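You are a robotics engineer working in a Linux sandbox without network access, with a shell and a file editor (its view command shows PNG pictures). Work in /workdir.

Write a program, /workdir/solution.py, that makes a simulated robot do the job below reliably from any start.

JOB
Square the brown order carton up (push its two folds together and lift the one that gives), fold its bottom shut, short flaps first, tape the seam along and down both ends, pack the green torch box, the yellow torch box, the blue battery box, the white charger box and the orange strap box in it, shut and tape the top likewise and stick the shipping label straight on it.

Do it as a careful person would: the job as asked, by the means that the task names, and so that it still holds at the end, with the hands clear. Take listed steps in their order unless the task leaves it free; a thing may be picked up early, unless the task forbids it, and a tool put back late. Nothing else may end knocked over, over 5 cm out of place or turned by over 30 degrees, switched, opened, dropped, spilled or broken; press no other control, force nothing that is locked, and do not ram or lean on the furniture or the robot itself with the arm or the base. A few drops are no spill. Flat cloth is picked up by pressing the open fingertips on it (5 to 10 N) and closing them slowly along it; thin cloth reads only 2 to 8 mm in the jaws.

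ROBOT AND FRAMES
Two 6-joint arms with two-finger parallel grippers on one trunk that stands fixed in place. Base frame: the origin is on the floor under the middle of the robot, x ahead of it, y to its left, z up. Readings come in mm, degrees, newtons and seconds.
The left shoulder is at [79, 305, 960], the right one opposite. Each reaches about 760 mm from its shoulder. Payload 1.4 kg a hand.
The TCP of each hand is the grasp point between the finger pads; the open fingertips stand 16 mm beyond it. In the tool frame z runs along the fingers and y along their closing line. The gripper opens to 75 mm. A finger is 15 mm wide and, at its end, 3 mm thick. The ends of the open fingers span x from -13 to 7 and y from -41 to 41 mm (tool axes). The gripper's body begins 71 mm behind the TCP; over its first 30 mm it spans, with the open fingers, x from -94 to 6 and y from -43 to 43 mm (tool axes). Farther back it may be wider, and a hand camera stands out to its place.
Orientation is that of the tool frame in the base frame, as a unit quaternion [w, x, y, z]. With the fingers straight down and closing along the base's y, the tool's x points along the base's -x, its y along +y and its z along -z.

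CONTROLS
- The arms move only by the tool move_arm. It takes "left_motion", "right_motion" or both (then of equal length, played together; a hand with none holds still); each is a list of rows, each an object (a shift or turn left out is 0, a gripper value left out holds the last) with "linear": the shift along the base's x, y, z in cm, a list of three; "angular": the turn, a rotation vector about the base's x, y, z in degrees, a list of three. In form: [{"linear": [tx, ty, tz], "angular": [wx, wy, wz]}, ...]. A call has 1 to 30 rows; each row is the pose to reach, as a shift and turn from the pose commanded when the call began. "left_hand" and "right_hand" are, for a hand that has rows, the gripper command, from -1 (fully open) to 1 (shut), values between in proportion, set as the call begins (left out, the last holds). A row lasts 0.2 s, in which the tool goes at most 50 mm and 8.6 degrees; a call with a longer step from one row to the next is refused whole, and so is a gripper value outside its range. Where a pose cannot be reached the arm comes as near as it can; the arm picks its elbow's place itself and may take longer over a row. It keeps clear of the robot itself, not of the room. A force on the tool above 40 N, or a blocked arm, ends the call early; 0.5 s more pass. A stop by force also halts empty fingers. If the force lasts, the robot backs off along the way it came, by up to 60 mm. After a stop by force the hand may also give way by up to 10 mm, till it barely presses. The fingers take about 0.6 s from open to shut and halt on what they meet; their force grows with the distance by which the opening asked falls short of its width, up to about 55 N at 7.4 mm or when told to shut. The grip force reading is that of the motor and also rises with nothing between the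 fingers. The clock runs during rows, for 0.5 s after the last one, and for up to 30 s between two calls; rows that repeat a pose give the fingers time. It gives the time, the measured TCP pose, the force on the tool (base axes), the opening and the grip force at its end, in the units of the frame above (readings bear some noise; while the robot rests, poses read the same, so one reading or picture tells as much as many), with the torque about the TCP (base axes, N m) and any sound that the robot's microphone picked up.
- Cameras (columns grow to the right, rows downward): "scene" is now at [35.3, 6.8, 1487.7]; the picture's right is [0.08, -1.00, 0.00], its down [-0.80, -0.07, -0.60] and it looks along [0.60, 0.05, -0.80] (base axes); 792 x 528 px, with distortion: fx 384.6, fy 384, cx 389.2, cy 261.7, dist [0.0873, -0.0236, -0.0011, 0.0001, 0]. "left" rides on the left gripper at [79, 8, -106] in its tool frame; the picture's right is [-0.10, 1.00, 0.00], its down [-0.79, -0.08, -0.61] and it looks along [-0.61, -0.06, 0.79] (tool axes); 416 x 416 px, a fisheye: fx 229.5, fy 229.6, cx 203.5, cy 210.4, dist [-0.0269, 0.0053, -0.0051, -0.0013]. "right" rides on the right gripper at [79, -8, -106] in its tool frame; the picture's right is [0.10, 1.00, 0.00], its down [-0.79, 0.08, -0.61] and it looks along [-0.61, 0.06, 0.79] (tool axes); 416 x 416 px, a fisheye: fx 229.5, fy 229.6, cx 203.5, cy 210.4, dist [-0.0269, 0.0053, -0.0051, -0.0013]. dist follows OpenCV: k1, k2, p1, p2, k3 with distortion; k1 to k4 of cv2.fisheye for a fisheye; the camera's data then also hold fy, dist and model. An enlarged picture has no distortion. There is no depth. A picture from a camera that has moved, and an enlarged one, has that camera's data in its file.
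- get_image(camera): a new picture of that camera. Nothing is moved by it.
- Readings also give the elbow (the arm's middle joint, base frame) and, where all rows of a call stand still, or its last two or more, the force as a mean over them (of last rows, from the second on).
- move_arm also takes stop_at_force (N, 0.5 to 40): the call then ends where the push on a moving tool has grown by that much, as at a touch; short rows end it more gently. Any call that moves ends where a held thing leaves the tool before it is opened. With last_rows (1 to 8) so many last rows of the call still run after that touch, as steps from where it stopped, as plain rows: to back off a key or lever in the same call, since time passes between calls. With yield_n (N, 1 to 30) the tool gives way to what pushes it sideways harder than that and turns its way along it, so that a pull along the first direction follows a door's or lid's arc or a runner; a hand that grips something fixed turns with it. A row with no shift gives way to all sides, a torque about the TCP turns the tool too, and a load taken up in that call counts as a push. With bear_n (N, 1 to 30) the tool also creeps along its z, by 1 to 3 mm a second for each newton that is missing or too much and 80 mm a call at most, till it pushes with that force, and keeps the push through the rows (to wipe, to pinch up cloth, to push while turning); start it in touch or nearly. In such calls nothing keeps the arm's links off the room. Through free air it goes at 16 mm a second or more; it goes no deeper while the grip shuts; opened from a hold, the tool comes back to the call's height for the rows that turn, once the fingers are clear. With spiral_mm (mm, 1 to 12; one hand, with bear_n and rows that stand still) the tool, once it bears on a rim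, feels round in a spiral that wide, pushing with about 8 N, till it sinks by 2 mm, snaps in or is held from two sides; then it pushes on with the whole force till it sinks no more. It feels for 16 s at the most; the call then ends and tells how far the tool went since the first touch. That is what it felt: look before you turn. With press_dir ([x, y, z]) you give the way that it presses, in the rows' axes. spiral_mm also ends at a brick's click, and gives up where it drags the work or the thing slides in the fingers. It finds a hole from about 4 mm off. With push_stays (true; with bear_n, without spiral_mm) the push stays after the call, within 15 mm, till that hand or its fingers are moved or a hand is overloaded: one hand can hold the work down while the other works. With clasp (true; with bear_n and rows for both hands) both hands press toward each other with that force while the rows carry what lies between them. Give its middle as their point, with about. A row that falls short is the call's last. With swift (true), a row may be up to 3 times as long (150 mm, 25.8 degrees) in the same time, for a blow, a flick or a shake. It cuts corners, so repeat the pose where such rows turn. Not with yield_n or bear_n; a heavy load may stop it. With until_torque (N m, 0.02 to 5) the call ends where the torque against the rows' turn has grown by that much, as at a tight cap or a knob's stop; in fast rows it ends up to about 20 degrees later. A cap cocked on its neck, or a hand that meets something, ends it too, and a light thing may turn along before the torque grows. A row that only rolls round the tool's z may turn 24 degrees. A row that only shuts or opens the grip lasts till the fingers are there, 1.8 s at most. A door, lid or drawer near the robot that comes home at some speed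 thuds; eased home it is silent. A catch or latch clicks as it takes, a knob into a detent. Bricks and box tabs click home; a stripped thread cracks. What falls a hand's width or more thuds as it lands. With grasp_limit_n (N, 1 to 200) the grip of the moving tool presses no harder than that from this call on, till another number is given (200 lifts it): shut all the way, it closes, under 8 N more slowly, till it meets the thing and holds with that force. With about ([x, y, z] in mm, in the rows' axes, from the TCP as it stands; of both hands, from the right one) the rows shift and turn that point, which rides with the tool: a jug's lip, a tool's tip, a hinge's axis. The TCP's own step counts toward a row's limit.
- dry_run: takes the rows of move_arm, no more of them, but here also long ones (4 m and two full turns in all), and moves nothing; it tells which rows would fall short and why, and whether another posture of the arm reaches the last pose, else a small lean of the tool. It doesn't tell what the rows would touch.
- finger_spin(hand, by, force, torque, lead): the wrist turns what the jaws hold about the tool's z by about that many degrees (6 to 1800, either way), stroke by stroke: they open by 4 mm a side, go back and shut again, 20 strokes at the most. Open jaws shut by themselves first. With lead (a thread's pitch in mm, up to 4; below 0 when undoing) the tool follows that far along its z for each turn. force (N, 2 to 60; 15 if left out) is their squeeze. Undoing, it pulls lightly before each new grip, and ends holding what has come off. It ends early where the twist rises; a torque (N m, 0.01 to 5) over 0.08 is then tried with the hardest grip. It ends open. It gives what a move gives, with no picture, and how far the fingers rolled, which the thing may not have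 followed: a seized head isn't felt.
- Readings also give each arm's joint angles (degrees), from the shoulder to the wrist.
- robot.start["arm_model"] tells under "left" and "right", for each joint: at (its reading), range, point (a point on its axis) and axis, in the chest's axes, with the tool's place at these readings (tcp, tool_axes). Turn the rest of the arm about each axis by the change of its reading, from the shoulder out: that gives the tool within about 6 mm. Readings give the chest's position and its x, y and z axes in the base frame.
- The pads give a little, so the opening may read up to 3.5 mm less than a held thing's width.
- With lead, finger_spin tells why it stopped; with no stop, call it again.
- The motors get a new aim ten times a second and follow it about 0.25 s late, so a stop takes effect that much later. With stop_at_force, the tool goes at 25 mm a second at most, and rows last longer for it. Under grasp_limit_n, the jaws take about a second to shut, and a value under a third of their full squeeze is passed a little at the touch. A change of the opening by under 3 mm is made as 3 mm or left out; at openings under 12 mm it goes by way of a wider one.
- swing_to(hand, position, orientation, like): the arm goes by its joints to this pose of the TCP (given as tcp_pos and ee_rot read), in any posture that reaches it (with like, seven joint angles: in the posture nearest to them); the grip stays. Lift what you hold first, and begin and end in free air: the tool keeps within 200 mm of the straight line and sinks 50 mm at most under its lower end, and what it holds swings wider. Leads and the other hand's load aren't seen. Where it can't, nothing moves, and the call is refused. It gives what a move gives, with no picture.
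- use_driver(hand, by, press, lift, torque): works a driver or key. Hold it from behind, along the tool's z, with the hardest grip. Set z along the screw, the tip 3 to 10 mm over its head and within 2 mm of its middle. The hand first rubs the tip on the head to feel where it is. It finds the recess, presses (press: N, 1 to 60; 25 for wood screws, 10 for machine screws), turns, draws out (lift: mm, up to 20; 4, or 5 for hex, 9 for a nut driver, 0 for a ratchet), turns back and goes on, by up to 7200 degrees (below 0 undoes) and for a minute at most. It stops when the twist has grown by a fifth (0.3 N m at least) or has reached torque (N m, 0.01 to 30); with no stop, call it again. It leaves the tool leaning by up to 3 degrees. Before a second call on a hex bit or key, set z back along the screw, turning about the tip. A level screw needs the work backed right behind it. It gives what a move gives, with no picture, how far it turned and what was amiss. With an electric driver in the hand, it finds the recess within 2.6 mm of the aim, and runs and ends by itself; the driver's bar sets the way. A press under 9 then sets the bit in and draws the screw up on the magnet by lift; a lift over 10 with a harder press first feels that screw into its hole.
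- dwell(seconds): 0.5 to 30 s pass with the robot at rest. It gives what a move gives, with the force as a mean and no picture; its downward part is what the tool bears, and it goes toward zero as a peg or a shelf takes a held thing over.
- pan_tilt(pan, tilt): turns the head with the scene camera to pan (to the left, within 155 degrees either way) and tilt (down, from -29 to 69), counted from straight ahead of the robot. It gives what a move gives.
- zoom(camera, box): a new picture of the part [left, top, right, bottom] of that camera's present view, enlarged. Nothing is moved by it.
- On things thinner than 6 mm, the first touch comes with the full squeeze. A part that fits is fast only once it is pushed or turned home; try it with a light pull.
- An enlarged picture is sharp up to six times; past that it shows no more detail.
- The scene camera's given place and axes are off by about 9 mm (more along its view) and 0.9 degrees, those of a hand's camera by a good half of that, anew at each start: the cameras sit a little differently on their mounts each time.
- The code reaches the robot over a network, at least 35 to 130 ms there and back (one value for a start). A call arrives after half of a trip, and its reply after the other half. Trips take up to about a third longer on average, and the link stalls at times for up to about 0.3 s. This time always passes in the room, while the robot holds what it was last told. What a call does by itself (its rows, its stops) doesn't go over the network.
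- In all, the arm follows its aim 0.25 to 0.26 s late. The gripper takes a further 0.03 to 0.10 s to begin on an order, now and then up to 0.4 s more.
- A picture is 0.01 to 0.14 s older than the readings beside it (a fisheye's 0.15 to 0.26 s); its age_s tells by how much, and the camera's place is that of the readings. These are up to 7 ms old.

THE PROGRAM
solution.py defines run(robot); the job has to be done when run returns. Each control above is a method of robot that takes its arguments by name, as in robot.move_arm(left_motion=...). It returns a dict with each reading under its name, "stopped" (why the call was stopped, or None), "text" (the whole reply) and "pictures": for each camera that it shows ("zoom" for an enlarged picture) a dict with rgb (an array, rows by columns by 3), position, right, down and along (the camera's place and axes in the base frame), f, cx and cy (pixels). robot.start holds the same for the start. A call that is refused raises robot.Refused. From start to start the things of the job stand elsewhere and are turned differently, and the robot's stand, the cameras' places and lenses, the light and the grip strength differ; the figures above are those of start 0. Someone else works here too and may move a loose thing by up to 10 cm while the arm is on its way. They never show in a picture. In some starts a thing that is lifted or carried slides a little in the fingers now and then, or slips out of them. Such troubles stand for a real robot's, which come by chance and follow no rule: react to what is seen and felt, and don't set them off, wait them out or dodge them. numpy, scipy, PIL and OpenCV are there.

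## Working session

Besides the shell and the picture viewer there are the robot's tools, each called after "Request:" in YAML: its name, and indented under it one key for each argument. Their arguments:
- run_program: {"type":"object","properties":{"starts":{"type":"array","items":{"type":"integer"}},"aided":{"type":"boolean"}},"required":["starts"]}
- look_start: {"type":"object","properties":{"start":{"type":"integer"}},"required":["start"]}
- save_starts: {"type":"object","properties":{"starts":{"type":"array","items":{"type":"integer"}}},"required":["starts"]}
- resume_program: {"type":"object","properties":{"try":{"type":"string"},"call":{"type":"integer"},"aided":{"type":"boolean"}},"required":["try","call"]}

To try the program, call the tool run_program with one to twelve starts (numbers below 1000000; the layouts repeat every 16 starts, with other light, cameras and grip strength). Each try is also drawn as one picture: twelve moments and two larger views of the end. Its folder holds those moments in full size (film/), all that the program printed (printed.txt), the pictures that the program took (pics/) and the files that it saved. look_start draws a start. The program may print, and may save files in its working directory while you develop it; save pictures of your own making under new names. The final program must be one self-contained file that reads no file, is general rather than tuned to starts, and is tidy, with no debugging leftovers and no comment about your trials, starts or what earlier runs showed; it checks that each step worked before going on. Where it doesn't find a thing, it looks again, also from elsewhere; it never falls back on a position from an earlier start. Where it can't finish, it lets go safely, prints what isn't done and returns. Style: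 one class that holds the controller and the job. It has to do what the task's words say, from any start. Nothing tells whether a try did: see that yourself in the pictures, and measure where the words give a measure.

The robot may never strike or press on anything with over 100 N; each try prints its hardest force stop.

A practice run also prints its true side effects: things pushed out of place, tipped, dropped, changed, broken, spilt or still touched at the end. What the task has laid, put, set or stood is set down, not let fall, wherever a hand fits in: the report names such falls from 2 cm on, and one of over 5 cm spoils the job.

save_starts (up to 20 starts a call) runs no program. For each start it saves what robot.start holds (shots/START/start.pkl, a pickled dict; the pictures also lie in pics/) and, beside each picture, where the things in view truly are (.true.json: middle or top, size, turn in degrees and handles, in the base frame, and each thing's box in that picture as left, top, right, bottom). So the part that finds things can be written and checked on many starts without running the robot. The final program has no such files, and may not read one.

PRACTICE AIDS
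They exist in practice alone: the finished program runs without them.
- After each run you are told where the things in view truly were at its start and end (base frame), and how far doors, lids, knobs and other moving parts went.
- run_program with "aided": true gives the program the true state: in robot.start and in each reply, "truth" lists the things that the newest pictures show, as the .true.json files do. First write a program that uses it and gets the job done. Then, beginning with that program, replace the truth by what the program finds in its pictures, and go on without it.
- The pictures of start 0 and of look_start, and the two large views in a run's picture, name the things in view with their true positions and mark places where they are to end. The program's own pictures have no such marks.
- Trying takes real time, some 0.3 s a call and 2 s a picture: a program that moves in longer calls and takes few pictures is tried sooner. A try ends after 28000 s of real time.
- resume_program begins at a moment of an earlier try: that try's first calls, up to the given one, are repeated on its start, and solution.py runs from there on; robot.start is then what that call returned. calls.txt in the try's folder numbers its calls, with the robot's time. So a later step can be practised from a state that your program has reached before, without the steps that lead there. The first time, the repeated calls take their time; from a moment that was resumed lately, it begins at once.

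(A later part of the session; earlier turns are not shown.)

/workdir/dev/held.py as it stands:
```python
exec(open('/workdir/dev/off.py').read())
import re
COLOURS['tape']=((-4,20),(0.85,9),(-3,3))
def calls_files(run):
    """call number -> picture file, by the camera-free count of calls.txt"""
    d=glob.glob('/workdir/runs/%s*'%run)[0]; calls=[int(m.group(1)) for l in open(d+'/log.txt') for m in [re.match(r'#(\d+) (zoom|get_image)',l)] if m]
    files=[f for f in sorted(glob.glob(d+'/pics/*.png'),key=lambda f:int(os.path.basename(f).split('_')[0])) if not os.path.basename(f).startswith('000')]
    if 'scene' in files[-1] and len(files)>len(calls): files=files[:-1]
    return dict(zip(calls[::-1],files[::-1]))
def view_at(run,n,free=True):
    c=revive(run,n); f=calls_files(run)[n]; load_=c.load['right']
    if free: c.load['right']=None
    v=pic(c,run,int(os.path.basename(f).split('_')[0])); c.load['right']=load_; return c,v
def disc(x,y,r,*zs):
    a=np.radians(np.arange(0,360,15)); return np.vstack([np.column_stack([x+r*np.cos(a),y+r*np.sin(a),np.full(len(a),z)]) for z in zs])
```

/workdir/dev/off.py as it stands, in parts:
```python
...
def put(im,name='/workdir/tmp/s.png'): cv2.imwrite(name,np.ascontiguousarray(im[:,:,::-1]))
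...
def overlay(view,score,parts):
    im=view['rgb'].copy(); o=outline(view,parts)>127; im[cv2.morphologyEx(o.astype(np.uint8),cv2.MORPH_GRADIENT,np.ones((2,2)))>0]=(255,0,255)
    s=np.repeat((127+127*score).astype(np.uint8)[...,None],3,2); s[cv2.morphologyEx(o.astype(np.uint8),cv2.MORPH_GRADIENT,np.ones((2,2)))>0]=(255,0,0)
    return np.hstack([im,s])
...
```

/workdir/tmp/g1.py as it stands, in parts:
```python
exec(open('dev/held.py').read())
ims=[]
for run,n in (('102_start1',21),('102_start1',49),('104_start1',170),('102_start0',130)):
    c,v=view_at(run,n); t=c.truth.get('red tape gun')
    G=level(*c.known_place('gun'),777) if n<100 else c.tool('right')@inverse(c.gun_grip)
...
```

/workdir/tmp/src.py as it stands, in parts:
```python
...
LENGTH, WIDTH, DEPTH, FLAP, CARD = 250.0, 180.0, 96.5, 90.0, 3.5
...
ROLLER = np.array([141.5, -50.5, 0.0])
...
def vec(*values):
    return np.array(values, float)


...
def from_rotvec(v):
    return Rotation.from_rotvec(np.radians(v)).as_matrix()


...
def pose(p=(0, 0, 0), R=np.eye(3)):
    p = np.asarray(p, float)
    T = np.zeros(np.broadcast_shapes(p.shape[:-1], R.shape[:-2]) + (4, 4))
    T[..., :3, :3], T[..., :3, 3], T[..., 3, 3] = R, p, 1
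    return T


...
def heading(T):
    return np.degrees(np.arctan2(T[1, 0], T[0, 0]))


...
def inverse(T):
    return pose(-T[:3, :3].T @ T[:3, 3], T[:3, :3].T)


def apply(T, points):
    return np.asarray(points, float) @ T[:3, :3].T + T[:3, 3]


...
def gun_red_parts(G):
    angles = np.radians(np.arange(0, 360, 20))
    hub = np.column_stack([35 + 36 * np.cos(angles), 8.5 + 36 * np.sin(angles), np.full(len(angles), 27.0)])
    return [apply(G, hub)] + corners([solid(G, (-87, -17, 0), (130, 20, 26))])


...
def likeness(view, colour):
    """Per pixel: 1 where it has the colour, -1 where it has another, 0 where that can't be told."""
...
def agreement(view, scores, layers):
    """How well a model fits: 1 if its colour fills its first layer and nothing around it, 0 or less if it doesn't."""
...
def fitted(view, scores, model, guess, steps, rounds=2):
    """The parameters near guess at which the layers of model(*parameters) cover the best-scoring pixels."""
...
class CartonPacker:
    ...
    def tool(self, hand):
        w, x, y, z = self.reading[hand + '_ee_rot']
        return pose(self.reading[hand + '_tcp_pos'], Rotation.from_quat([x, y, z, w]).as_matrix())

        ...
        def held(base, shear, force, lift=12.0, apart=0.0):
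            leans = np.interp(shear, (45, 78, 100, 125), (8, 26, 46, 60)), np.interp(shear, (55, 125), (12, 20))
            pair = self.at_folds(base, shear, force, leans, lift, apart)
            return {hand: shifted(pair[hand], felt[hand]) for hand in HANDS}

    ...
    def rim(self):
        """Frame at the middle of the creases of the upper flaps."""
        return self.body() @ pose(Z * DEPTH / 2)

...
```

View /workdir/tmp/s.png

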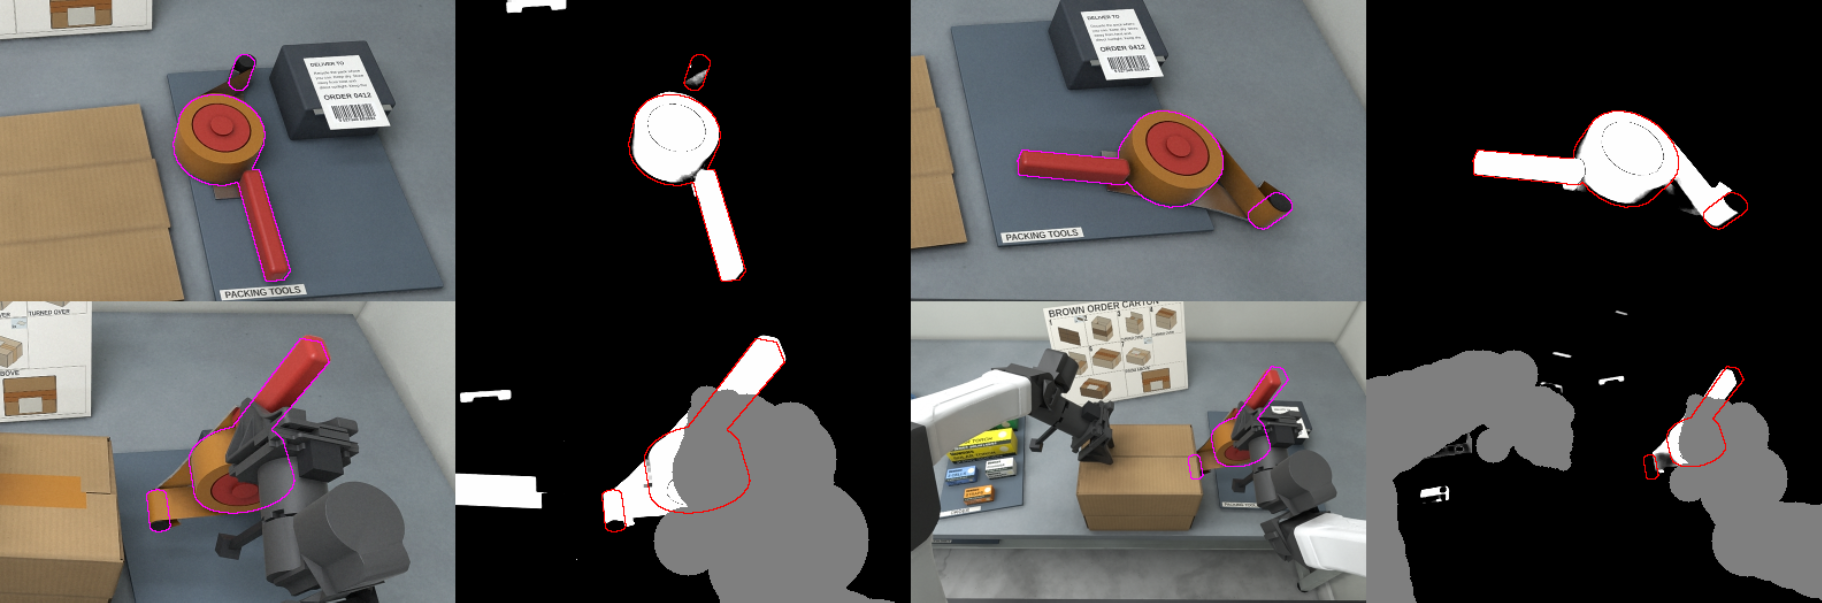

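```bash
cd /workdir && cat >> dev/held.py <<'E'
def gun_layers(G):
    roller=disc(141.5,-50.5,12,-24,24)
    red=gun_red_parts(G)
    return [[apply(G,disc(35,8.5,53,-22,25)),apply(G,np.vstack([disc(141.5,-50.5,12,-23,21),[(76,40,-23),(76,40,23)]])),red[1]],red]
def fit_held(c,v,z=None,zs=6):
    G=c.tool('right')@inverse(c.gun_grip); p=apply(G,ROLLER)
    t,r=likeness(v,'tape'),likeness(v,'red'); sc=[np.maximum(t,r),0.5*(r.clip(0)-t.clip(0))]
    def at(*e): return pose(p+e[:3],from_rotvec(e[3:])@G[:3,:3])@pose(-ROLLER)
    g=vec(0,0,-6 if z is None else z-p[2],0,0,0); e=g
    for _ in range(2): e=fitted(v,sc,lambda *e:gun_layers(at(*e)),e,(8,8,zs if z is None else 0.01,3,3,3))
    return G,at(*e),e,sc
E
cat > tmp/g2.py <<'E'
exec(open('dev/held.py').read())
ims=[]
for run,n,on in (('104_start1',170,0),('104_start1',172,0),('102_start0',136,0),('102_start0',134,0),('102_start3',135,0),('102_start3',133,1),('102_start1',133,1),('102_start1',408,1),('102_start3',385,1),('102_start1',141,1),('102_start3',393,1),('077',131,1),('077',139,1),('094',390,1)):
    c,v=view_at(run,n); t=c.truth['red tape gun']; t0=time.time()
    G,H,e,sc=fit_held(c,v,c.rim()[2,3]+CARD/2+12 if on else None)
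    print(run,n,e,'centre err before',G[:3,3]-t['centre'],'after',H[:3,3]-t['centre'],'yaw',t['yaw'],round(heading(H)),'tilt',t['tilt'],round(np.degrees(np.arccos(H[2,2])),1),'%.2f'%agreement(v,sc,gun_layers(H)),'%.1fs'%(time.time()-t0))
    ims.append(overlay(v,sc[0],gun_layers(H)[0])[:,:396])
put(np.vstack([np.hstack(ims[i:i+4]) for i in (0,4,8)]))
E
python3 tmp/g2.py
```

```text
104_start1 170 [11.3 -1.3 -1.9 -1.  -1.3 -7.2] centre err before [-6.2 -0.1 12.9] after [-7.   2.3 12.1] yaw 88.0 68 tilt 90 92.2 0.67 0.1s
104_start1 172 [ 16.5  -3.6 -10.   -0.4  -0.8  -5.9] centre err before [-6.2  0.  12.2] after [ 0.8 -1.7  2.6] yaw 89.0 74 tilt 90 91.5 0.66 0.1s
102_start0 136 [ 37.7 -20.7 -33.8  -1.9  -1.6  -0.3] centre err before [-7.2  2.9 11.6] after [ 26.6 -13.4 -19.8] yaw 60.0 78 tilt 94 91.9 0.74 0.1s
102_start0 134 [ 40.5 -20.8 -39.2  -2.   -3.3   7.7] centre err before [-8.6  3.5 10.9] after [ 35.5 -12.7 -25.4] yaw 59.0 74 tilt 96 95.7 0.68 0.2s
102_start3 135 [ 14.2  -5.2  -3.5  -2.2  -2.1 -11. ] centre err before [-4.2  0.4 12.3] after [-8.7  2.9 11. ] yaw 87.0 57 tilt 90 93.1 0.72 0.2s
102_start3 133 [ 17.9  -6.1 -12.2  -0.9  -0.7  -6.3] centre err before [-4.9  1.2 11.4] after [ 2.6 -2.1  0.4] yaw 84.0 73 tilt 91 92.5 0.72 0.1s
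102_start1 133 [ 21.1  -7.6 -13.   -0.8   0.1  -8.8] centre err before [-6.3  2.1 12.4] after [ 2.6 -2.3  0.5] yaw 85.0 73 tilt 91 91.9 0.73 0.2s
102_start1 408 [ 19.6  -9.3 -12.9  -1.8  -2.   -4.7] centre err before [-6.   4.3 12. ] after [ 2.7 -1.5  1.9] yaw 107.0 95 tilt 86 88.6 0.69 0.2s
102_start3 385 [ 17.6  -5.5 -10.4  -0.5  -2.7  -1.2] centre err before [-5.3  2.6  8.9] after [ 4.7 -2.1 -0.6] yaw 103.0 94 tilt 85 88.3 0.65 0.1s
102_start1 141 [ 16.2   0.2 -10.9  -0.7  -2.9   1.6] centre err before [-6.2 -3.  14.3] after [ 1.9 -2.7  0.3] yaw -73.0 -70 tilt 94 97.7 0.56 0.2s
102_start3 393 [ 20.9   5.6 -10.2   3.   -5.    2.4] centre err before [-7.4  0.5 13.4] after [-0.  -1.5  3.9] yaw -70.0 -65 tilt 95 100.5 0.59 0.2sTraceback (most recent call last):
  File "/workdir/tmp/g2.py", line 4, in <module>
    c,v=view_at(run,n); t=c.truth['red tape gun']; t0=time.time()
        ~~~~~~~^^^^^^^
  File "<string>", line 13, in view_at
  File "<string>", line 47, in pic
KeyError: 'lights'
```

```bash
cd /workdir && sed -i "s/,('077',131,1),('077',139,1),('094',390,1)/,('094',390,1)/" tmp/g2.py && python3 tmp/g2.py | tail -1
```

```text
094 390 [ 9.8 -4.8 -1.4 -2.3 -1.3 -5.6] centre err before [ 1.9  1.6 -0.1] after [1.3 0.7 1.9] yaw 121.0 109 tilt 84 86.2 0.73 0.2s
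```

View /workdir/tmp/s.png

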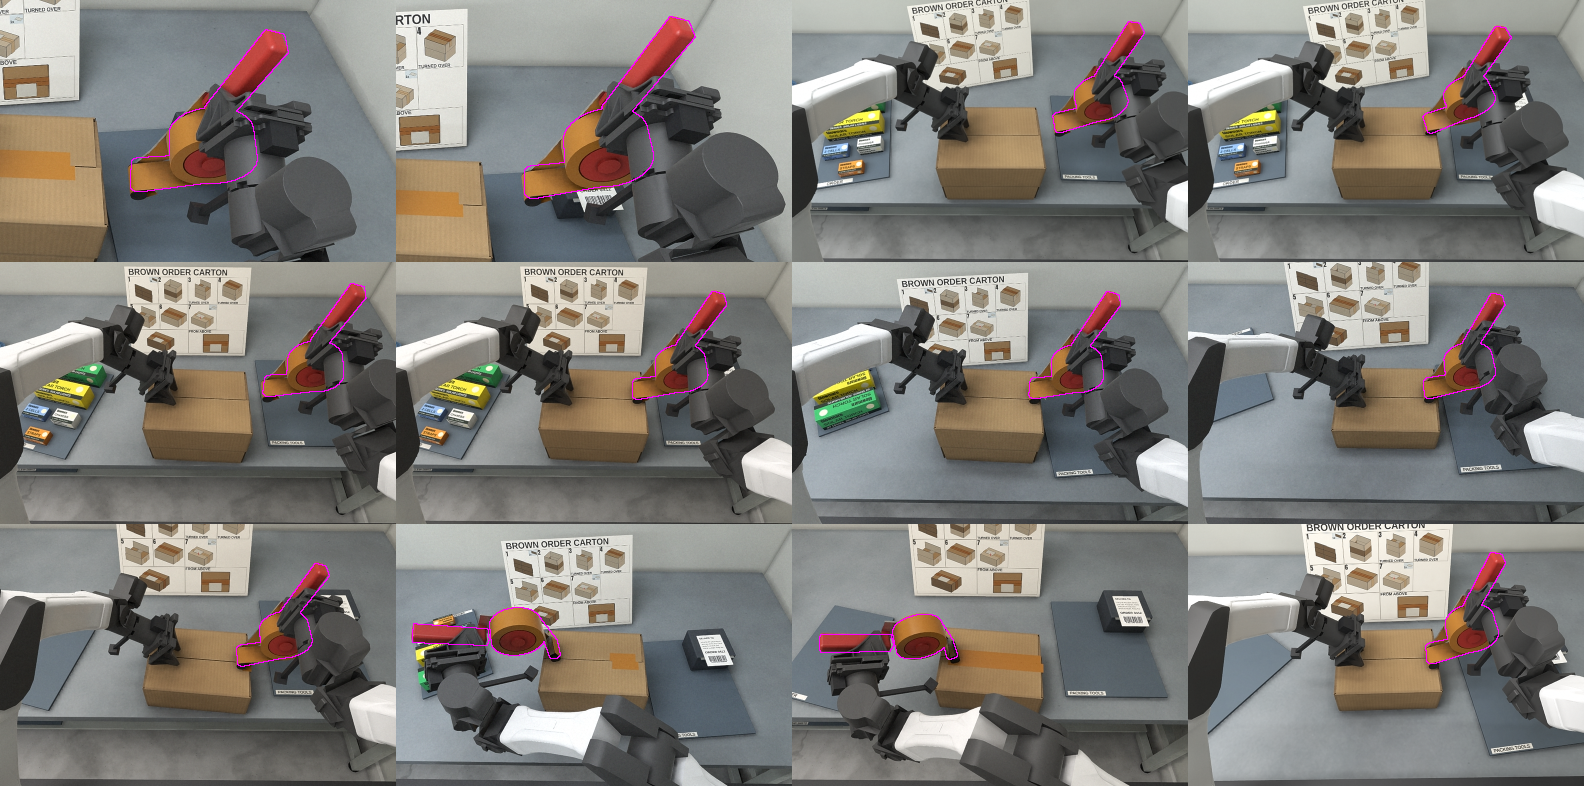

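```bash
cd /workdir; wc -l src/*.py; cat src/a_base.py
```

```text
  570 src/a_base.py
  202 src/b_motion.py
  246 src/c_sight.py
  170 src/d_carton.py
  114 src/d_flaps.py
  170 src/e_tape.py
  185 src/f_pack.py
   86 src/g_label.py
   27 src/z_end.py
 1770 total
"""Sets up, packs, tapes and labels an order carton with two arms.

Lengths are in mm, angles in degrees and forces in N. Poses are 4 x 4 matrices in the base frame.
A solid is a (pose, half sizes) pair; beads are rows of (x, y, z, radius).
"""
import itertools

import cv2
import numpy as np
from scipy.optimize import least_squares, minimize
from scipy.spatial.transform import Rotation

X, Y, Z = np.eye(3)
TABLE = 740.0
BOARD_TOP = TABLE + 8.0

# The arms
HANDS = ('left', 'right')
SIDE = {'left': 1.0, 'right': -1.0}
OTHER = {'left': 'right', 'right': 'left'}
LEFT_SHOULDER = np.array([60.0, 300.0, 960.0])
JOINT_LOW = np.array([-148.0, -88.0, 2.0, -88.0, 2.0, -118.0])
JOINT_HIGH = np.array([173.0, 118.0, 175.0, 88.0, 178.0, 118.0])
JOINT_STIFFNESS = np.array([80.0, 80.0, 80.0, 10.0, 10.0, 10.0])  # N m per radian
PARKED = np.array([-75.0, 0.0, 88.0, 80.0, 90.0, -20.0])
ALOFT = np.array([-25.0, -10.0, 55.0, 60.0, 90.0, 0.0])
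WRIST_TO_TCP = np.array([44.0, 0.0, 166.3])
FULL_OPENING = 75.0

# The carton, between its creases
LENGTH, WIDTH, DEPTH, FLAP, CARD = 250.0, 180.0, 96.5, 90.0, 3.5
OPEN, SHUT = (0.0,) * 4, (90.0,) * 4  # angles of the near, far, left and right flap
SPLAYED, HALF_SHUT = (-6.0, -6.0, 0.0, 0.0), (55.0, 55.0, 85.0, 85.0)

GOODS = {'green': (172.0, 56.0, 56.0), 'yellow': (172.0, 56.0, 56.0), 'blue': (72.0, 40.0, 22.0),
         'white': (70.0, 40.0, 34.0), 'orange': (66.0, 36.0, 24.0)}
TORCHES, SMALL_GOODS = ('green', 'yellow'), ('blue', 'white', 'orange')
BOX_SQUEEZE = 14.0  # a full squeeze would crush a box

# The label, and its profiles from the pinched end on: distance from its middle and height
LABEL_SIZE = (114.0, 76.0)
LABEL_HEIGHT = BOARD_TOP + 75.0
PINCH_DEPTH = 14.0
FLAT = ((-57, 0), (57, 0))
LANDING = ((-56, 29), (-22, 15), (18, 4), (55, 0))
HANGING = ((-55, 67), (-22, 49), (8, 24), (32, -2))

# The tape gun, in a frame at its middle with x toward the roller and z up as it lies
GUN_HEIGHT = BOARD_TOP + 29.0
GUN_WEIGHT = 4.5
GUN_CENTROID = np.array([12.0, 0.0, 0.0])
ROLLER = np.array([141.5, -50.5, 0.0])
AT_WALL = LENGTH / 2 + CARD + 12.0  # how far the roller's axis is from the carton's middle on an end wall
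HIGH_SLANT, LOW_SLANT = 14.0, 7.0  # grips for the carton standing on its flaps, and on its bottom

OUTLINE_GAIN = 8.0  # a drawn outline is a little fat: as if the flat carton were this much nearer

# Ranges of hue, saturation and brightness relative to the table top
COLOURS = {
    'brown': ((-9, 20), (0.29, 1.8), (-3, 3)),
    'red': ((-40, -8), (0.6, 9), (-3, 3)),
    'green': ((85, 150), (0.3, 9), (-3, 3)),
    'yellow': ((16, 45), (0.55, 9), (-3, 3)),
    'orange': ((-6, 16), (0.65, 9), (-3, 3)),
    'blue': ((165, 215), (0.24, 0.6), (-0.7, 3)),
    'deep blue': ((165, 215), (0.5, 9), (-3, 3)),
    'white': ((-999, 999), (-1, 0.27), (0.15, 3)),
    'dark': ((-999, 999), (-1, 0.4), (-9, -0.55)),
    'slate': ((140, 220), (0.06, 0.24), (-0.95, -0.05)),
}


# ---------------------------------------------------------------- geometry

def vec(*values):
    return np.array(values, float)


def unit(v):
    return np.asarray(v, float) / np.linalg.norm(v)


def rot(axis, degrees):
    """Rotation about an axis; an array of angles gives a stack of matrices."""
    skew = np.cross(np.eye(3), unit(axis))
    angle = np.radians(np.asarray(degrees, float))[..., None, None]
    return np.eye(3) + np.sin(angle) * skew + (1 - np.cos(angle)) * (skew @ skew)


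def to_rotvec(R):
    return np.degrees(Rotation.from_matrix(R).as_rotvec())


def from_rotvec(v):
    return Rotation.from_rotvec(np.radians(v)).as_matrix()


def frame(z, x):
    """Rotation with the given z axis whose x axis is nearest to x."""
    z = unit(z)
    x = unit(x - z * np.dot(x, z))
    return np.column_stack([x, np.cross(z, x), z])


def pose(p=(0, 0, 0), R=np.eye(3)):
    p = np.asarray(p, float)
    T = np.zeros(np.broadcast_shapes(p.shape[:-1], R.shape[:-2]) + (4, 4))
    T[..., :3, :3], T[..., :3, 3], T[..., 3, 3] = R, p, 1
    return T


def level(x, y, yaw, z=TABLE):
    return pose((x, y, z), rot(Z, yaw))


def heading(T):
    return np.degrees(np.arctan2(T[1, 0], T[0, 0]))


def wrap(angle, period=360):
    return (angle + period / 2) % period - period / 2


def inverse(T):
    return pose(-T[:3, :3].T @ T[:3, 3], T[:3, :3].T)


def apply(T, points):
    return np.asarray(points, float) @ T[:3, :3].T + T[:3, 3]


def shifted(T, shift):
    return pose(T[..., :3, 3] + shift, T[..., :3, :3])


def blend(A, B, share):
    turn = from_rotvec(share * to_rotvec(B[:3, :3] @ A[:3, :3].T))
    return pose(A[:3, 3] + share * (B[:3, 3] - A[:3, 3]), turn @ A[:3, :3])


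def rows_between(A, B, step, turn):
    """How many rows of the given length it takes from one pose to another."""
    return max(np.linalg.norm(A[:3, 3] - B[:3, 3]) / step, np.linalg.norm(to_rotvec(B[:3, :3] @ A[:3, :3].T)) / turn)


def solid(T, centre, size):
    return T @ pose(centre), np.asarray(size, float) / 2


def corners(solids):
    signs = np.array(list(itertools.product((-1, 1), repeat=3)))
    return [apply(T, signs * half) for T, half in solids]


def strung(*capsules):
    """Beads along capsules, each given as (one end, other end, radius)."""
    rows = []
    for a, b, radius in capsules:
        count = int(np.ceil(np.linalg.norm(np.subtract(b, a)) / max(radius, 12))) + 1
        rows.append(np.linspace((*a, radius), (*b, radius), count))
    return np.vstack(rows)


def placed(T, beads):
    centres = beads[:, :3] @ np.swapaxes(T[..., :3, :3], -1, -2) + T[..., None, :3, 3]
    return np.concatenate([centres, np.broadcast_to(beads[:, 3:], centres.shape[:-1] + (1,))], -1)


def gap_to_solids(beads, solids, floor=TABLE):
    """Least distance from each set of beads to the table and the solids."""
    gaps = beads[..., 2] - floor
    for T, half in solids:
        beyond = np.abs((beads[..., :3] - T[:3, 3]) @ T[:3, :3]) - half
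        outside = np.maximum(beyond, 0)
        gaps = np.minimum(gaps, np.sqrt(np.einsum('...i,...i', outside, outside)) + np.minimum(beyond.max(-1), 0))
    return (gaps - beads[..., 3]).min(-1)


def gap_to_beads(beads, others):
    a, b = beads[..., :3], others[:, :3]
    squares = (a * a).sum(-1)[..., None] + (b * b).sum(-1) - 2 * a @ b.T
    return ((np.sqrt(np.maximum(squares, 0)) - others[:, 3]).min(-1) - beads[..., 3]).min(-1)


# ---------------------------------------------------------------- the arms

DOWN = frame(-Z, -X)
LINK_BEADS = (strung(((0, 0, 0), (0, 0, 264), 38)),
              strung(((0, 0, 0), (-60, 0, 0), 42), ((-60, 0, 0), (-60, 0, 245), 38), ((-60, -15, 245), (-60, 15, 245), 36)),
              strung(((0, 0, 0), (0, 0, 74), 30), ((-65, 0, 74), (0, 0, 74), 30)))
UPPER_BEADS = len(LINK_BEADS[0]) + 4  # upper arm and elbow: these stay clear of the bench
TRUNK = solid(pose(), (-110, 0, 900), (280, 400, 1400))


def links(hand, q):
    """Frames of the upper arm, forearm, wrist link and tool for joint angles (or a stack of them)."""
    sign = -SIDE[hand]
    q = np.moveaxis(np.asarray(q, float), -1, 0)
    upper = pose((60, -300 * sign, 960), rot(Z, sign * q[0])) @ pose((20, 0, 0), rot(Y, q[1]))
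    fore = upper @ pose((0, 0, 264), rot(Y, q[2]))
    wrist = fore @ pose((-60, 0, 245), rot(Y, q[3]))
    tool = wrist @ pose((0, 0, 74), rot(X, sign * (q[4] - 90)) @ rot(Z, sign * q[5])) @ pose(WRIST_TO_TCP)
    return upper, fore, wrist, tool


def forward(hand, q):
    return links(hand, q)[3]


def solve(hand, T):
    """Joint angles for a tool pose (or a stack), and their margin from the limits: negative where out of reach."""
    sign = -SIDE[hand]
    T = np.asarray(T)
    R = T[..., :3, :3]
    wrist = T[..., :3, 3] - R @ WRIST_TO_TCP - (60, -300 * sign, 960)
    yaw = np.arctan2(wrist[..., 1], wrist[..., 0])
    M = rot(Z, -np.degrees(yaw)) @ R
    lean = -np.arcsin(np.clip(M[..., 1, 2], -1, 1))
    pitch = (np.arctan2(M[..., 0, 2], M[..., 2, 2]) + 1.2) % (2 * np.pi) - 1.2
    roll = np.arctan2(M[..., 1, 0], M[..., 1, 1])
    radius = np.hypot(wrist[..., 0], wrist[..., 1])
    out, up = radius - 20 - 74 * np.sin(pitch), wrist[..., 2] - 74 * np.cos(pitch)
    upper, fore, span = 264.0, np.hypot(60, 245), np.hypot(out, up)
    bend = np.arccos(np.clip((span ** 2 - upper ** 2 - fore ** 2) / (2 * upper * fore), -1, 1))
    shoulder = np.arctan2(out, up) - np.arctan2(fore * np.sin(bend), upper + fore * np.cos(bend))
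    elbow = bend + np.arctan2(60, 245)
    q = np.degrees(np.stack([sign * yaw, shoulder, elbow, pitch - shoulder - elbow, np.pi / 2 + sign * lean, sign * roll], -1))
    margin = np.minimum(q - JOINT_LOW, JOINT_HIGH - q).min(-1)
    return q, np.minimum(np.minimum(margin, 0.7 * (upper + fore - span)), 0.5 * (radius - 30))


def jacobian(hand, q, point):
    """Joint torques (N m) per newton pushed at a point."""
    upper, fore, wrist, tool = links(hand, q)
    sign, hub = -SIDE[hand], apply(wrist, (0, 0, 74))
    axes = [sign * Z, upper[:3, 1], upper[:3, 1], upper[:3, 1], sign * wrist[:3, 0], sign * tool[:3, 2]]
    pivots = [vec(60, -300 * sign, 960), upper[:3, 3], fore[:3, 3], wrist[:3, 3], hub, hub]
    return np.cross(axes, point - np.array(pivots)) / 1000


def loaded(hand, T, *pushes):
    """The pose to command so that the soft arm rests at T while it exerts each (force, point)."""
    q, margin = solve(hand, T)
    if margin < -5:
        return T
    torques = sum(jacobian(hand, q, point) @ force for force, point in pushes)
    return forward(hand, q + np.degrees(torques / JOINT_STIFFNESS))


def within_reach(hand, T, axis):
    """The pose, turned about an axis through the TCP by as little as brings it within reach."""
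    poses = pose(T[:3, 3], rot(axis, np.arange(0, 40, 2)) @ T[:3, :3])
    return poses[np.minimum(solve(hand, poses)[1], 6).argmax()]


def hand_beads(hand, opening):
    camera = (85, 8 * SIDE[hand], -118)
    parts = [((-44, 0, -170), (-44, 0, -95), 31), ((-20, -20, -80), (-20, 20, -80), 27), ((-68, -20, -80), (-68, 20, -80), 27),
             ((-90, 0, -112), (-90, 0, -112), 22), (camera, camera, 24), ((15, 0, -118), (55, 0, -118), 14)]
    for side in (1, -1):
        for back, z, out, radius in ((-72, -55, 10, 15), (-38, -33, 6, 12), (-20, -12, 3, 8), (0, 9, 1, 6)):
            y = side * (opening / 2 + out)
            parts.append(((back, y, z), (7 - radius, y, z), radius))
    return strung(*parts)


def at_tip(tip, R, x=-3.0, y=0.0):
    """Tool pose that has the given point of its fingertips at tip."""
    return pose(tip - R @ vec(x, y, 16), R)


# ---------------------------------------------------------------- the things

def carton_solids(body, shear, upper, lower):
    """Walls and flaps. body is at the middle of the walls, with z along the tube and y along its length."""
    across, along = WIDTH / 2 * np.sin(np.radians(shear)), WIDTH / 2 * np.cos(np.radians(shear))
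    walls = ((level(-across, along, 180, 0), LENGTH, DEPTH), (level(across, -along, 0, 0), LENGTH, DEPTH),
             (level(0, LENGTH / 2, shear, 0), WIDTH, DEPTH - 8), (level(0, -LENGTH / 2, shear + 180, 0), WIDTH, DEPTH - 8))
    solids = []
    for (wall, span, depth), up, down in zip(walls, upper, lower):
        wall = body @ wall @ pose((CARD / 2, 0, 0))
        solids.append(solid(wall, (0, 0, 0), (CARD, span + CARD, depth)))
        for end, angle in ((1, up), (-1, down)):
            hinge = wall @ pose((0, 0, end * depth / 2), rot(Y, -end * angle))
            solids.append(solid(hinge, (0, 0, end * FLAP / 2), (CARD, span - 3, FLAP)))
    return solids


def on_flap(angle, reach, off=5.0):
    """How far inward and upward of its crease a point lies that is just off a flap's outer face."""
    sin, cos = np.sin(np.radians(angle)), np.cos(np.radians(angle))
    return reach * sin - off * cos, reach * cos + off * sin


def into_flap(angle, inward):
    return inward * np.cos(np.radians(angle)) - Z * np.sin(np.radians(angle))


def over_end(hand, tip, pitch, slew, roll=0.0, across=0.0):
    """A hand that points in over its end of the carton; tip lies `across` from its jaws' middle, toward the far side."""
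    side = SIDE[hand]
    return at_tip(tip, rot(Z, side * slew) @ rot(X, side * pitch) @ rot(Y, roll) @ frame(-side * Y, -Z), 5, side * across)


def gun_on_seam(y, z, lean, slew, tilt):
    """The gun with its roller at (y, z), leaning ahead along the seam."""
    R = rot(Z, slew) @ rot(Y, tilt) @ rot(X, -lean) @ frame(-X, -Z)
    return pose(vec(0, y, z) - R @ ROLLER, R)


def handle_grip(slant=None):
    """The tool's pose in the gun's frame: the plain grip, or the reversed one for taping with the fingers at a slant."""
    return pose((-52, -17, -6), rot(Y, -15) @ DOWN if slant is None else rot(Y, slant) @ frame(-Z, X))


def gun_solids(G):
    return [solid(G, (35, 8.5, 0), (108, 62, 58)), solid(G, (35, 8.5, 0), (62, 108, 58)),
            solid(G, (-87, -17, 0), (134, 26, 30)), solid(G, (115, -38, 0), (80, 50, 56))]


def gun_red_parts(G):
    angles = np.radians(np.arange(0, 360, 20))
    hub = np.column_stack([35 + 36 * np.cos(angles), 8.5 + 36 * np.sin(angles), np.full(len(angles), 27.0)])
    return [apply(G, hub)] + corners([solid(G, (-87, -17, 0), (130, 20, 26))])


GUN_BEADS = strung(((-140, -17, 0), (-20, -17, 0), 17), ((35, 8.5, 0), (35, 8.5, 0), 56), ((70, -30, 0), (118, -40, 0), 30),
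                   ((141.5, -50.5, -15), (141.5, -50.5, 15), 13))


def box_grip(size, offset=0.0, lean=0.0, tilt=0.0):
    """The tool's pose in the frame of a box that it holds by its sides, offset from the box's middle."""
    length, _, height = size
    top = pose((-offset, 0, height / 2), rot(X, tilt))
    return top @ at_tip(-Z * (28 if length > 100 else 11), rot(Y, lean) @ frame(-Z, X))


def box_beads(size):
    length, width, height = size
    radius = 0.6 * height
    x, y = length / 2 - 0.7 * radius, max(0, width / 2 - 0.8 * radius)
    return strung(((-x, -y, 0), (x, -y, 0), radius), ((-x, y, 0), (x, y, 0), radius))


def box_layers(T, size, eye):
    """A printed box as seen from eye: the coloured part of its top, its dark bands, the coloured parts of its sides."""
    length, width, height = size
    eye = apply(inverse(T), eye)
    x, y, _ = np.sign(eye) * size / 2
    bands, sides = [solid(T, (0, -0.375 * width, height / 2), (length, width / 4, 0))], []
    if abs(eye[0]) > length / 2:
        sides.append(solid(T, (x, 0, 0), (0, width, height)))
    if abs(eye[1]) > width / 2:
        sides.append(solid(T, (0, y, height / 8), (length, 0, 0.75 * height)))
        bands.append(solid(T, (0, y, -0.375 * height), (length, 0, height / 4)))
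    return [corners([solid(T, (0, width / 8, height / 2), (length, 0.75 * width, 0))]), corners(bands), corners(sides)]


def label_parts(L, profile):
    edges = [apply(L, [(x, side * LABEL_SIZE[1] / 2, z) for side in (1, -1)]) for x, z in profile]
    return [np.vstack(pair) for pair in zip(edges, edges[1:])]


def sign_solid(foot):
    """The instruction card, which leans back from its foot."""
    return solid(foot @ pose(R=rot(Y, 35)), (0, 0, 150), (2, 424, 300))


# ---------------------------------------------------------------- pictures

def project(view, points):
    d = np.asarray(points, float) - view['position']
    x, y, z = d @ view['right'], d @ view['down'], d @ view['along']
    k = view.get('dist')
    if view.get('model') == 'fisheye':
        r = np.hypot(x, y) + 1e-9
        t = np.arctan2(r, z)
        scale = t * np.polyval([*k[::-1], 1], t * t) / r
        x, y = x * scale, y * scale
    else:
        x, y = x / np.maximum(z, 1), y / np.maximum(z, 1)
        if k is not None:
            r2 = np.minimum(x * x + y * y, 2.5)
            scale = 1 + r2 * (k[0] + r2 * (k[1] + r2 * k[4]))
            x, y = x * scale + 2 * k[2] * x * y + k[3] * (r2 + 2 * x * x), y * scale + k[2] * (r2 + 2 * y * y) + 2 * k[3] * x * y
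    return np.stack([view['cx'] + view['f'] * x, view['cy'] + view.get('fy', view['f']) * y], -1)


def on_plane(view, pixels, height):
    """Where the rays through pixels meet a level plane."""
    axes = np.array([view['right'], view['down'], view['along']])
    focus = vec(view['f'], view.get('fy', view['f']))
    slopes = (np.asarray(pixels, float) - (view['cx'], view['cy'])) / focus
    for _ in range(12):
        rays = np.concatenate([slopes, np.ones(slopes.shape[:-1] + (1,))], -1) @ axes
        slopes = slopes + (pixels - project(view, view['position'] + 100 * rays)) / focus
    return view['position'] + rays * ((height - view['position'][2]) / rays[..., 2])[..., None]


def remounted(view, error):
    """A view corrected by its camera's mounting error: a shift and a rotation vector in its own axes."""
    axes = np.column_stack([view['right'], view['down'], view['along']])
    right, down, along = (axes @ from_rotvec(error[3:])).T
    return dict(view, position=view['position'] + axes @ error[:3], right=right, down=down, along=along)


def halved(view):
    small = cv2.resize(view['rgb'], None, fx=0.5, fy=0.5, interpolation=cv2.INTER_AREA)
    return dict(view, rgb=small, f=view['f'] / 2, cx=view['cx'] / 2 - 0.25, cy=view['cy'] / 2 - 0.25)


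def table_grid(step):
    xs, ys = np.meshgrid(np.arange(1000, 200, -step), np.arange(750, -650, -step), indexing='ij')
    return np.stack([xs, ys, np.full(xs.shape, TABLE + 6)], -1)


def sampled(view, image, points):
    """An image's values at points in the room, and which of the points are in view."""
    pixels = project(view, points).astype(np.float32)
    rays = points - view['position']
    seen = (rays @ view['along'] > 0.5 * np.linalg.norm(rays, axis=-1)) & (pixels > 12).all(-1)
    seen &= (pixels < np.array(image.shape[1::-1]) - 12).all(-1)
    return cv2.remap(image, pixels[..., 0], pixels[..., 1], cv2.INTER_CUBIC, borderMode=cv2.BORDER_REPLICATE), seen


def mounting_error(views):
    """The head camera's mounting error that makes its views of the table agree with one another."""
    step, error = 1.5, np.zeros(6)
    grid, spread = table_grid(step), vec(6, 6, 9, 0.6, 0.6, 0.6)
    tracking = dict(winSize=(19, 19), maxLevel=2)

    def flattened(view):
        image, seen = sampled(view, cv2.cvtColor(view['rgb'], cv2.COLOR_RGB2GRAY).astype(np.float32), grid)
        image = np.log(cv2.GaussianBlur(image, (0, 0), 1.2).clip(0) + 10)
        image = np.clip(128 + 250 * (image - cv2.GaussianBlur(image, (0, 0), 10)), 0, 255).astype(np.uint8)
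        return image, cv2.erode(seen.astype(np.uint8), np.ones((21, 21)))

    def residuals(error, matches):
        gaps = [on_plane(remounted(views[i], error), a, TABLE + 6) - on_plane(remounted(views[j], error), b, TABLE + 6)
                for i, j, a, b in matches]
        return np.concatenate([0.5 * error / spread] + [gap[:, :2].ravel() for gap in gaps])

    for _ in range(2):
        now = [remounted(view, error) for view in views]
        flats, matches = [flattened(view) for view in now], []
        for i, j in itertools.combinations(range(len(views)), 2):
            here = cv2.goodFeaturesToTrack(flats[i][0], 400, 0.02, 8, mask=flats[i][1] & flats[j][1])
            if here is None:
                continue
            there, found, _ = cv2.calcOpticalFlowPyrLK(flats[i][0], flats[j][0], here, None, **tracking)
            back, found_back, _ = cv2.calcOpticalFlowPyrLK(flats[j][0], flats[i][0], there, None, **tracking)
            good = (found & found_back)[:, 0].astype(bool) & (np.linalg.norm(back - here, axis=-1)[:, 0] < 0.4)
            a, b = (grid[0, 0] - step * np.pad(cells[good, 0, ::-1], ((0, 0), (0, 1))) for cells in (here, there))
            matches.append((i, j, project(now[i], a), project(now[j], b)))
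        for scale in (2, 0.5):
            error = least_squares(residuals, error, loss='cauchy', f_scale=scale, x_scale=spread, args=(matches,)).x
    return error


def chroma(view):
    """Per pixel: red against blue, green against both, and brightness, all logarithmic."""
    red, green, blue = np.moveaxis(np.log(view['rgb'].astype(np.float32) + 4), -1, 0)
    return cv2.GaussianBlur(np.dstack([red - blue, green - (red + blue) / 2, (red + green + blue) / 3]), (0, 0), 0.6)


def table_tint(view):
    """The commonest greyish chroma on the table plane."""
    values, seen = sampled(view, cv2.blur(chroma(view), (3, 3)), table_grid(8.0)[:-15])
    values = values[seen & (np.abs(values[..., 0]) < 0.35) & (np.abs(values[..., 1]) < 0.12) & (values[..., 2] > 4.3)]
    trials = np.arange(-0.35, 0.35, 0.005)
    near = np.abs(values[:, :1] - trials) < 0.025
    return np.median(values[near[:, near.sum(0).argmax()], :2], 0)


def table_light(values, tint, unhidden):
    """The brightness that the bare table top has near each pixel."""
    bare = (np.linalg.norm(values[..., :2] - tint, axis=-1) < 0.055) & (values[..., 2] > 4.2)
    bare = cv2.erode(bare * unhidden, np.ones((3, 3)))
    usual = np.median(values[bare > 0, 2])
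    total, weight = (cv2.GaussianBlur(image, (0, 0), 35) for image in ((values[..., 2] - usual) * bare, bare))
    return usual + total / (weight + 0.003)


def tones(values, tint, light):
    """Hue, saturation and brightness of each pixel, relative to the table top's tint and light."""
    warm, green = np.moveaxis(values[..., :2] - tint, -1, 0)
    return (np.degrees(np.arctan2(green, warm)) + 90) % 360 - 90, np.hypot(warm, green), values[..., 2] - light


def likeness(view, colour):
    """Per pixel: 1 where it has the colour, -1 where it has another, 0 where that can't be told."""
    _, saturation, light = view['tones']
    score = np.ones_like(light)
    for values, (low, high), soft in zip(view['tones'], COLOURS[colour], (3, min(0.12, abs(COLOURS[colour][1][0]) / 2), 0.1)):
        score = np.minimum(score, np.minimum(values - low, high - values) / soft)
    score = score.clip(-1, 1)
    if colour == 'slate':
        score[(score < 0) & ((saturation > 0.1) | (light < -0.7) | (light > 0.25))] = 0
    elif colour not in ('brown', 'red'):
        score = cv2.morphologyEx(score, cv2.MORPH_CLOSE, np.ones((view['print'],) * 2))
    return score * view['unhidden']


def coloured(colour):
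    return lambda view: [likeness(view, colour)]


def in_large_patch(view, mask, area):
    """Per pixel: whether it belongs to a patch of the mask that covers more than an area on the table."""
    _, labels, stats, middles = cv2.connectedComponentsWithStats(mask.astype(np.uint8))
    depths = (on_plane(view, middles, TABLE) - view['position']) @ view['along']
    return mask & (stats[:, cv2.CC_STAT_AREA] * (depths / view['f']) ** 2 > area)[labels]


def box_scores(view, colour):
    """Scores for the layers of box_layers."""
    score, dark, pale = likeness(view, colour), likeness(view, 'dark'), likeness(view, 'white').clip(0)
    if colour == 'blue':
        score[in_large_patch(view, np.maximum(score, likeness(view, 'deep blue')) > 0, 6000)] = -1
    shaded = -0.3 * dark - 0.4 * pale if colour == 'white' else 0.7 * score.clip(0)
    return [np.maximum(score, 0.5 * (dark.clip(0) + pale - 1.2 * view['unhidden'])), 0.5 * (dark.clip(0) - score.clip(0)), shaded]


def outline(view, parts):
    """The picture's area that convex parts, each given by its points, cover together."""
    cover = np.zeros(view['rgb'].shape[:2], np.uint8)
    for points in parts:
        hull = cv2.convexHull(np.round(16 * project(view, points).clip(-2000, 3000)).astype(np.int32))
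        cv2.fillConvexPoly(cover, hull, 255, cv2.LINE_AA, 4)
    return cover


def agreement(view, scores, layers):
    """How well a model fits: 1 if its colour fills its first layer and nothing around it, 0 or less if it doesn't."""
    insides = [outline(view, parts) > 127 for parts in layers]
    whole = np.any(insides, 0).astype(np.uint8)
    ring = cv2.dilate(whole, np.ones((11, 11))) > cv2.dilate(whole, np.ones((5, 5)))
    values = scores[0][insides[0]]
    return 1.15 * values.sum() / (np.abs(values).sum() + 0.15 * len(values) + 1) - 2 * scores[0][ring].clip(0).sum() / (ring.sum() + 1)


def covered(view, scores, layers):
    return sum(outline(view, parts).ravel() @ score.ravel() for parts, score in zip(layers, scores)) / 255


def in_sight(view, layers):
    """The share of a model's first layer that nothing of the robot hides."""
    cover = outline(view, layers[0])
    return (cover * view['unhidden']).sum() / (cover.sum() + 1)


def fitted(view, scores, model, guess, steps, rounds=2):
    """The parameters near guess at which the layers of model(*parameters) cover the best-scoring pixels."""
    steps, move = np.asarray(steps, float), np.zeros(len(steps))
    for size in (1.0, -0.4)[:rounds]:
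        simplex = move + size * np.vstack([np.zeros(len(steps)), np.eye(len(steps))])
        move = minimize(lambda move: 0.5 * move @ move - covered(view, scores, model(*(guess + move * steps))), move,
                        method='Nelder-Mead', options=dict(initial_simplex=simplex, xatol=0.03, fatol=1e9, maxfev=500)).x
    return guess + move * steps


def patches(view, score, height, size):
    """Middles of the largest patches of a colour over the table, joined across gaps of a given size."""
    joined = cv2.morphologyEx((score > 0.3).astype(np.uint8), cv2.MORPH_CLOSE, np.ones((size, size)))
    _, _, stats, middles = cv2.connectedComponentsWithStats(joined)
    order = 1 + np.argsort(-stats[1:, cv2.CC_STAT_AREA])
    points = on_plane(view, middles[order[stats[order, cv2.CC_STAT_AREA] > 25]], height)
    return points[(points[:, 0] > 120) & (points[:, 0] < 1000) & (np.abs(points[:, 1]) < 800)][:10]
```

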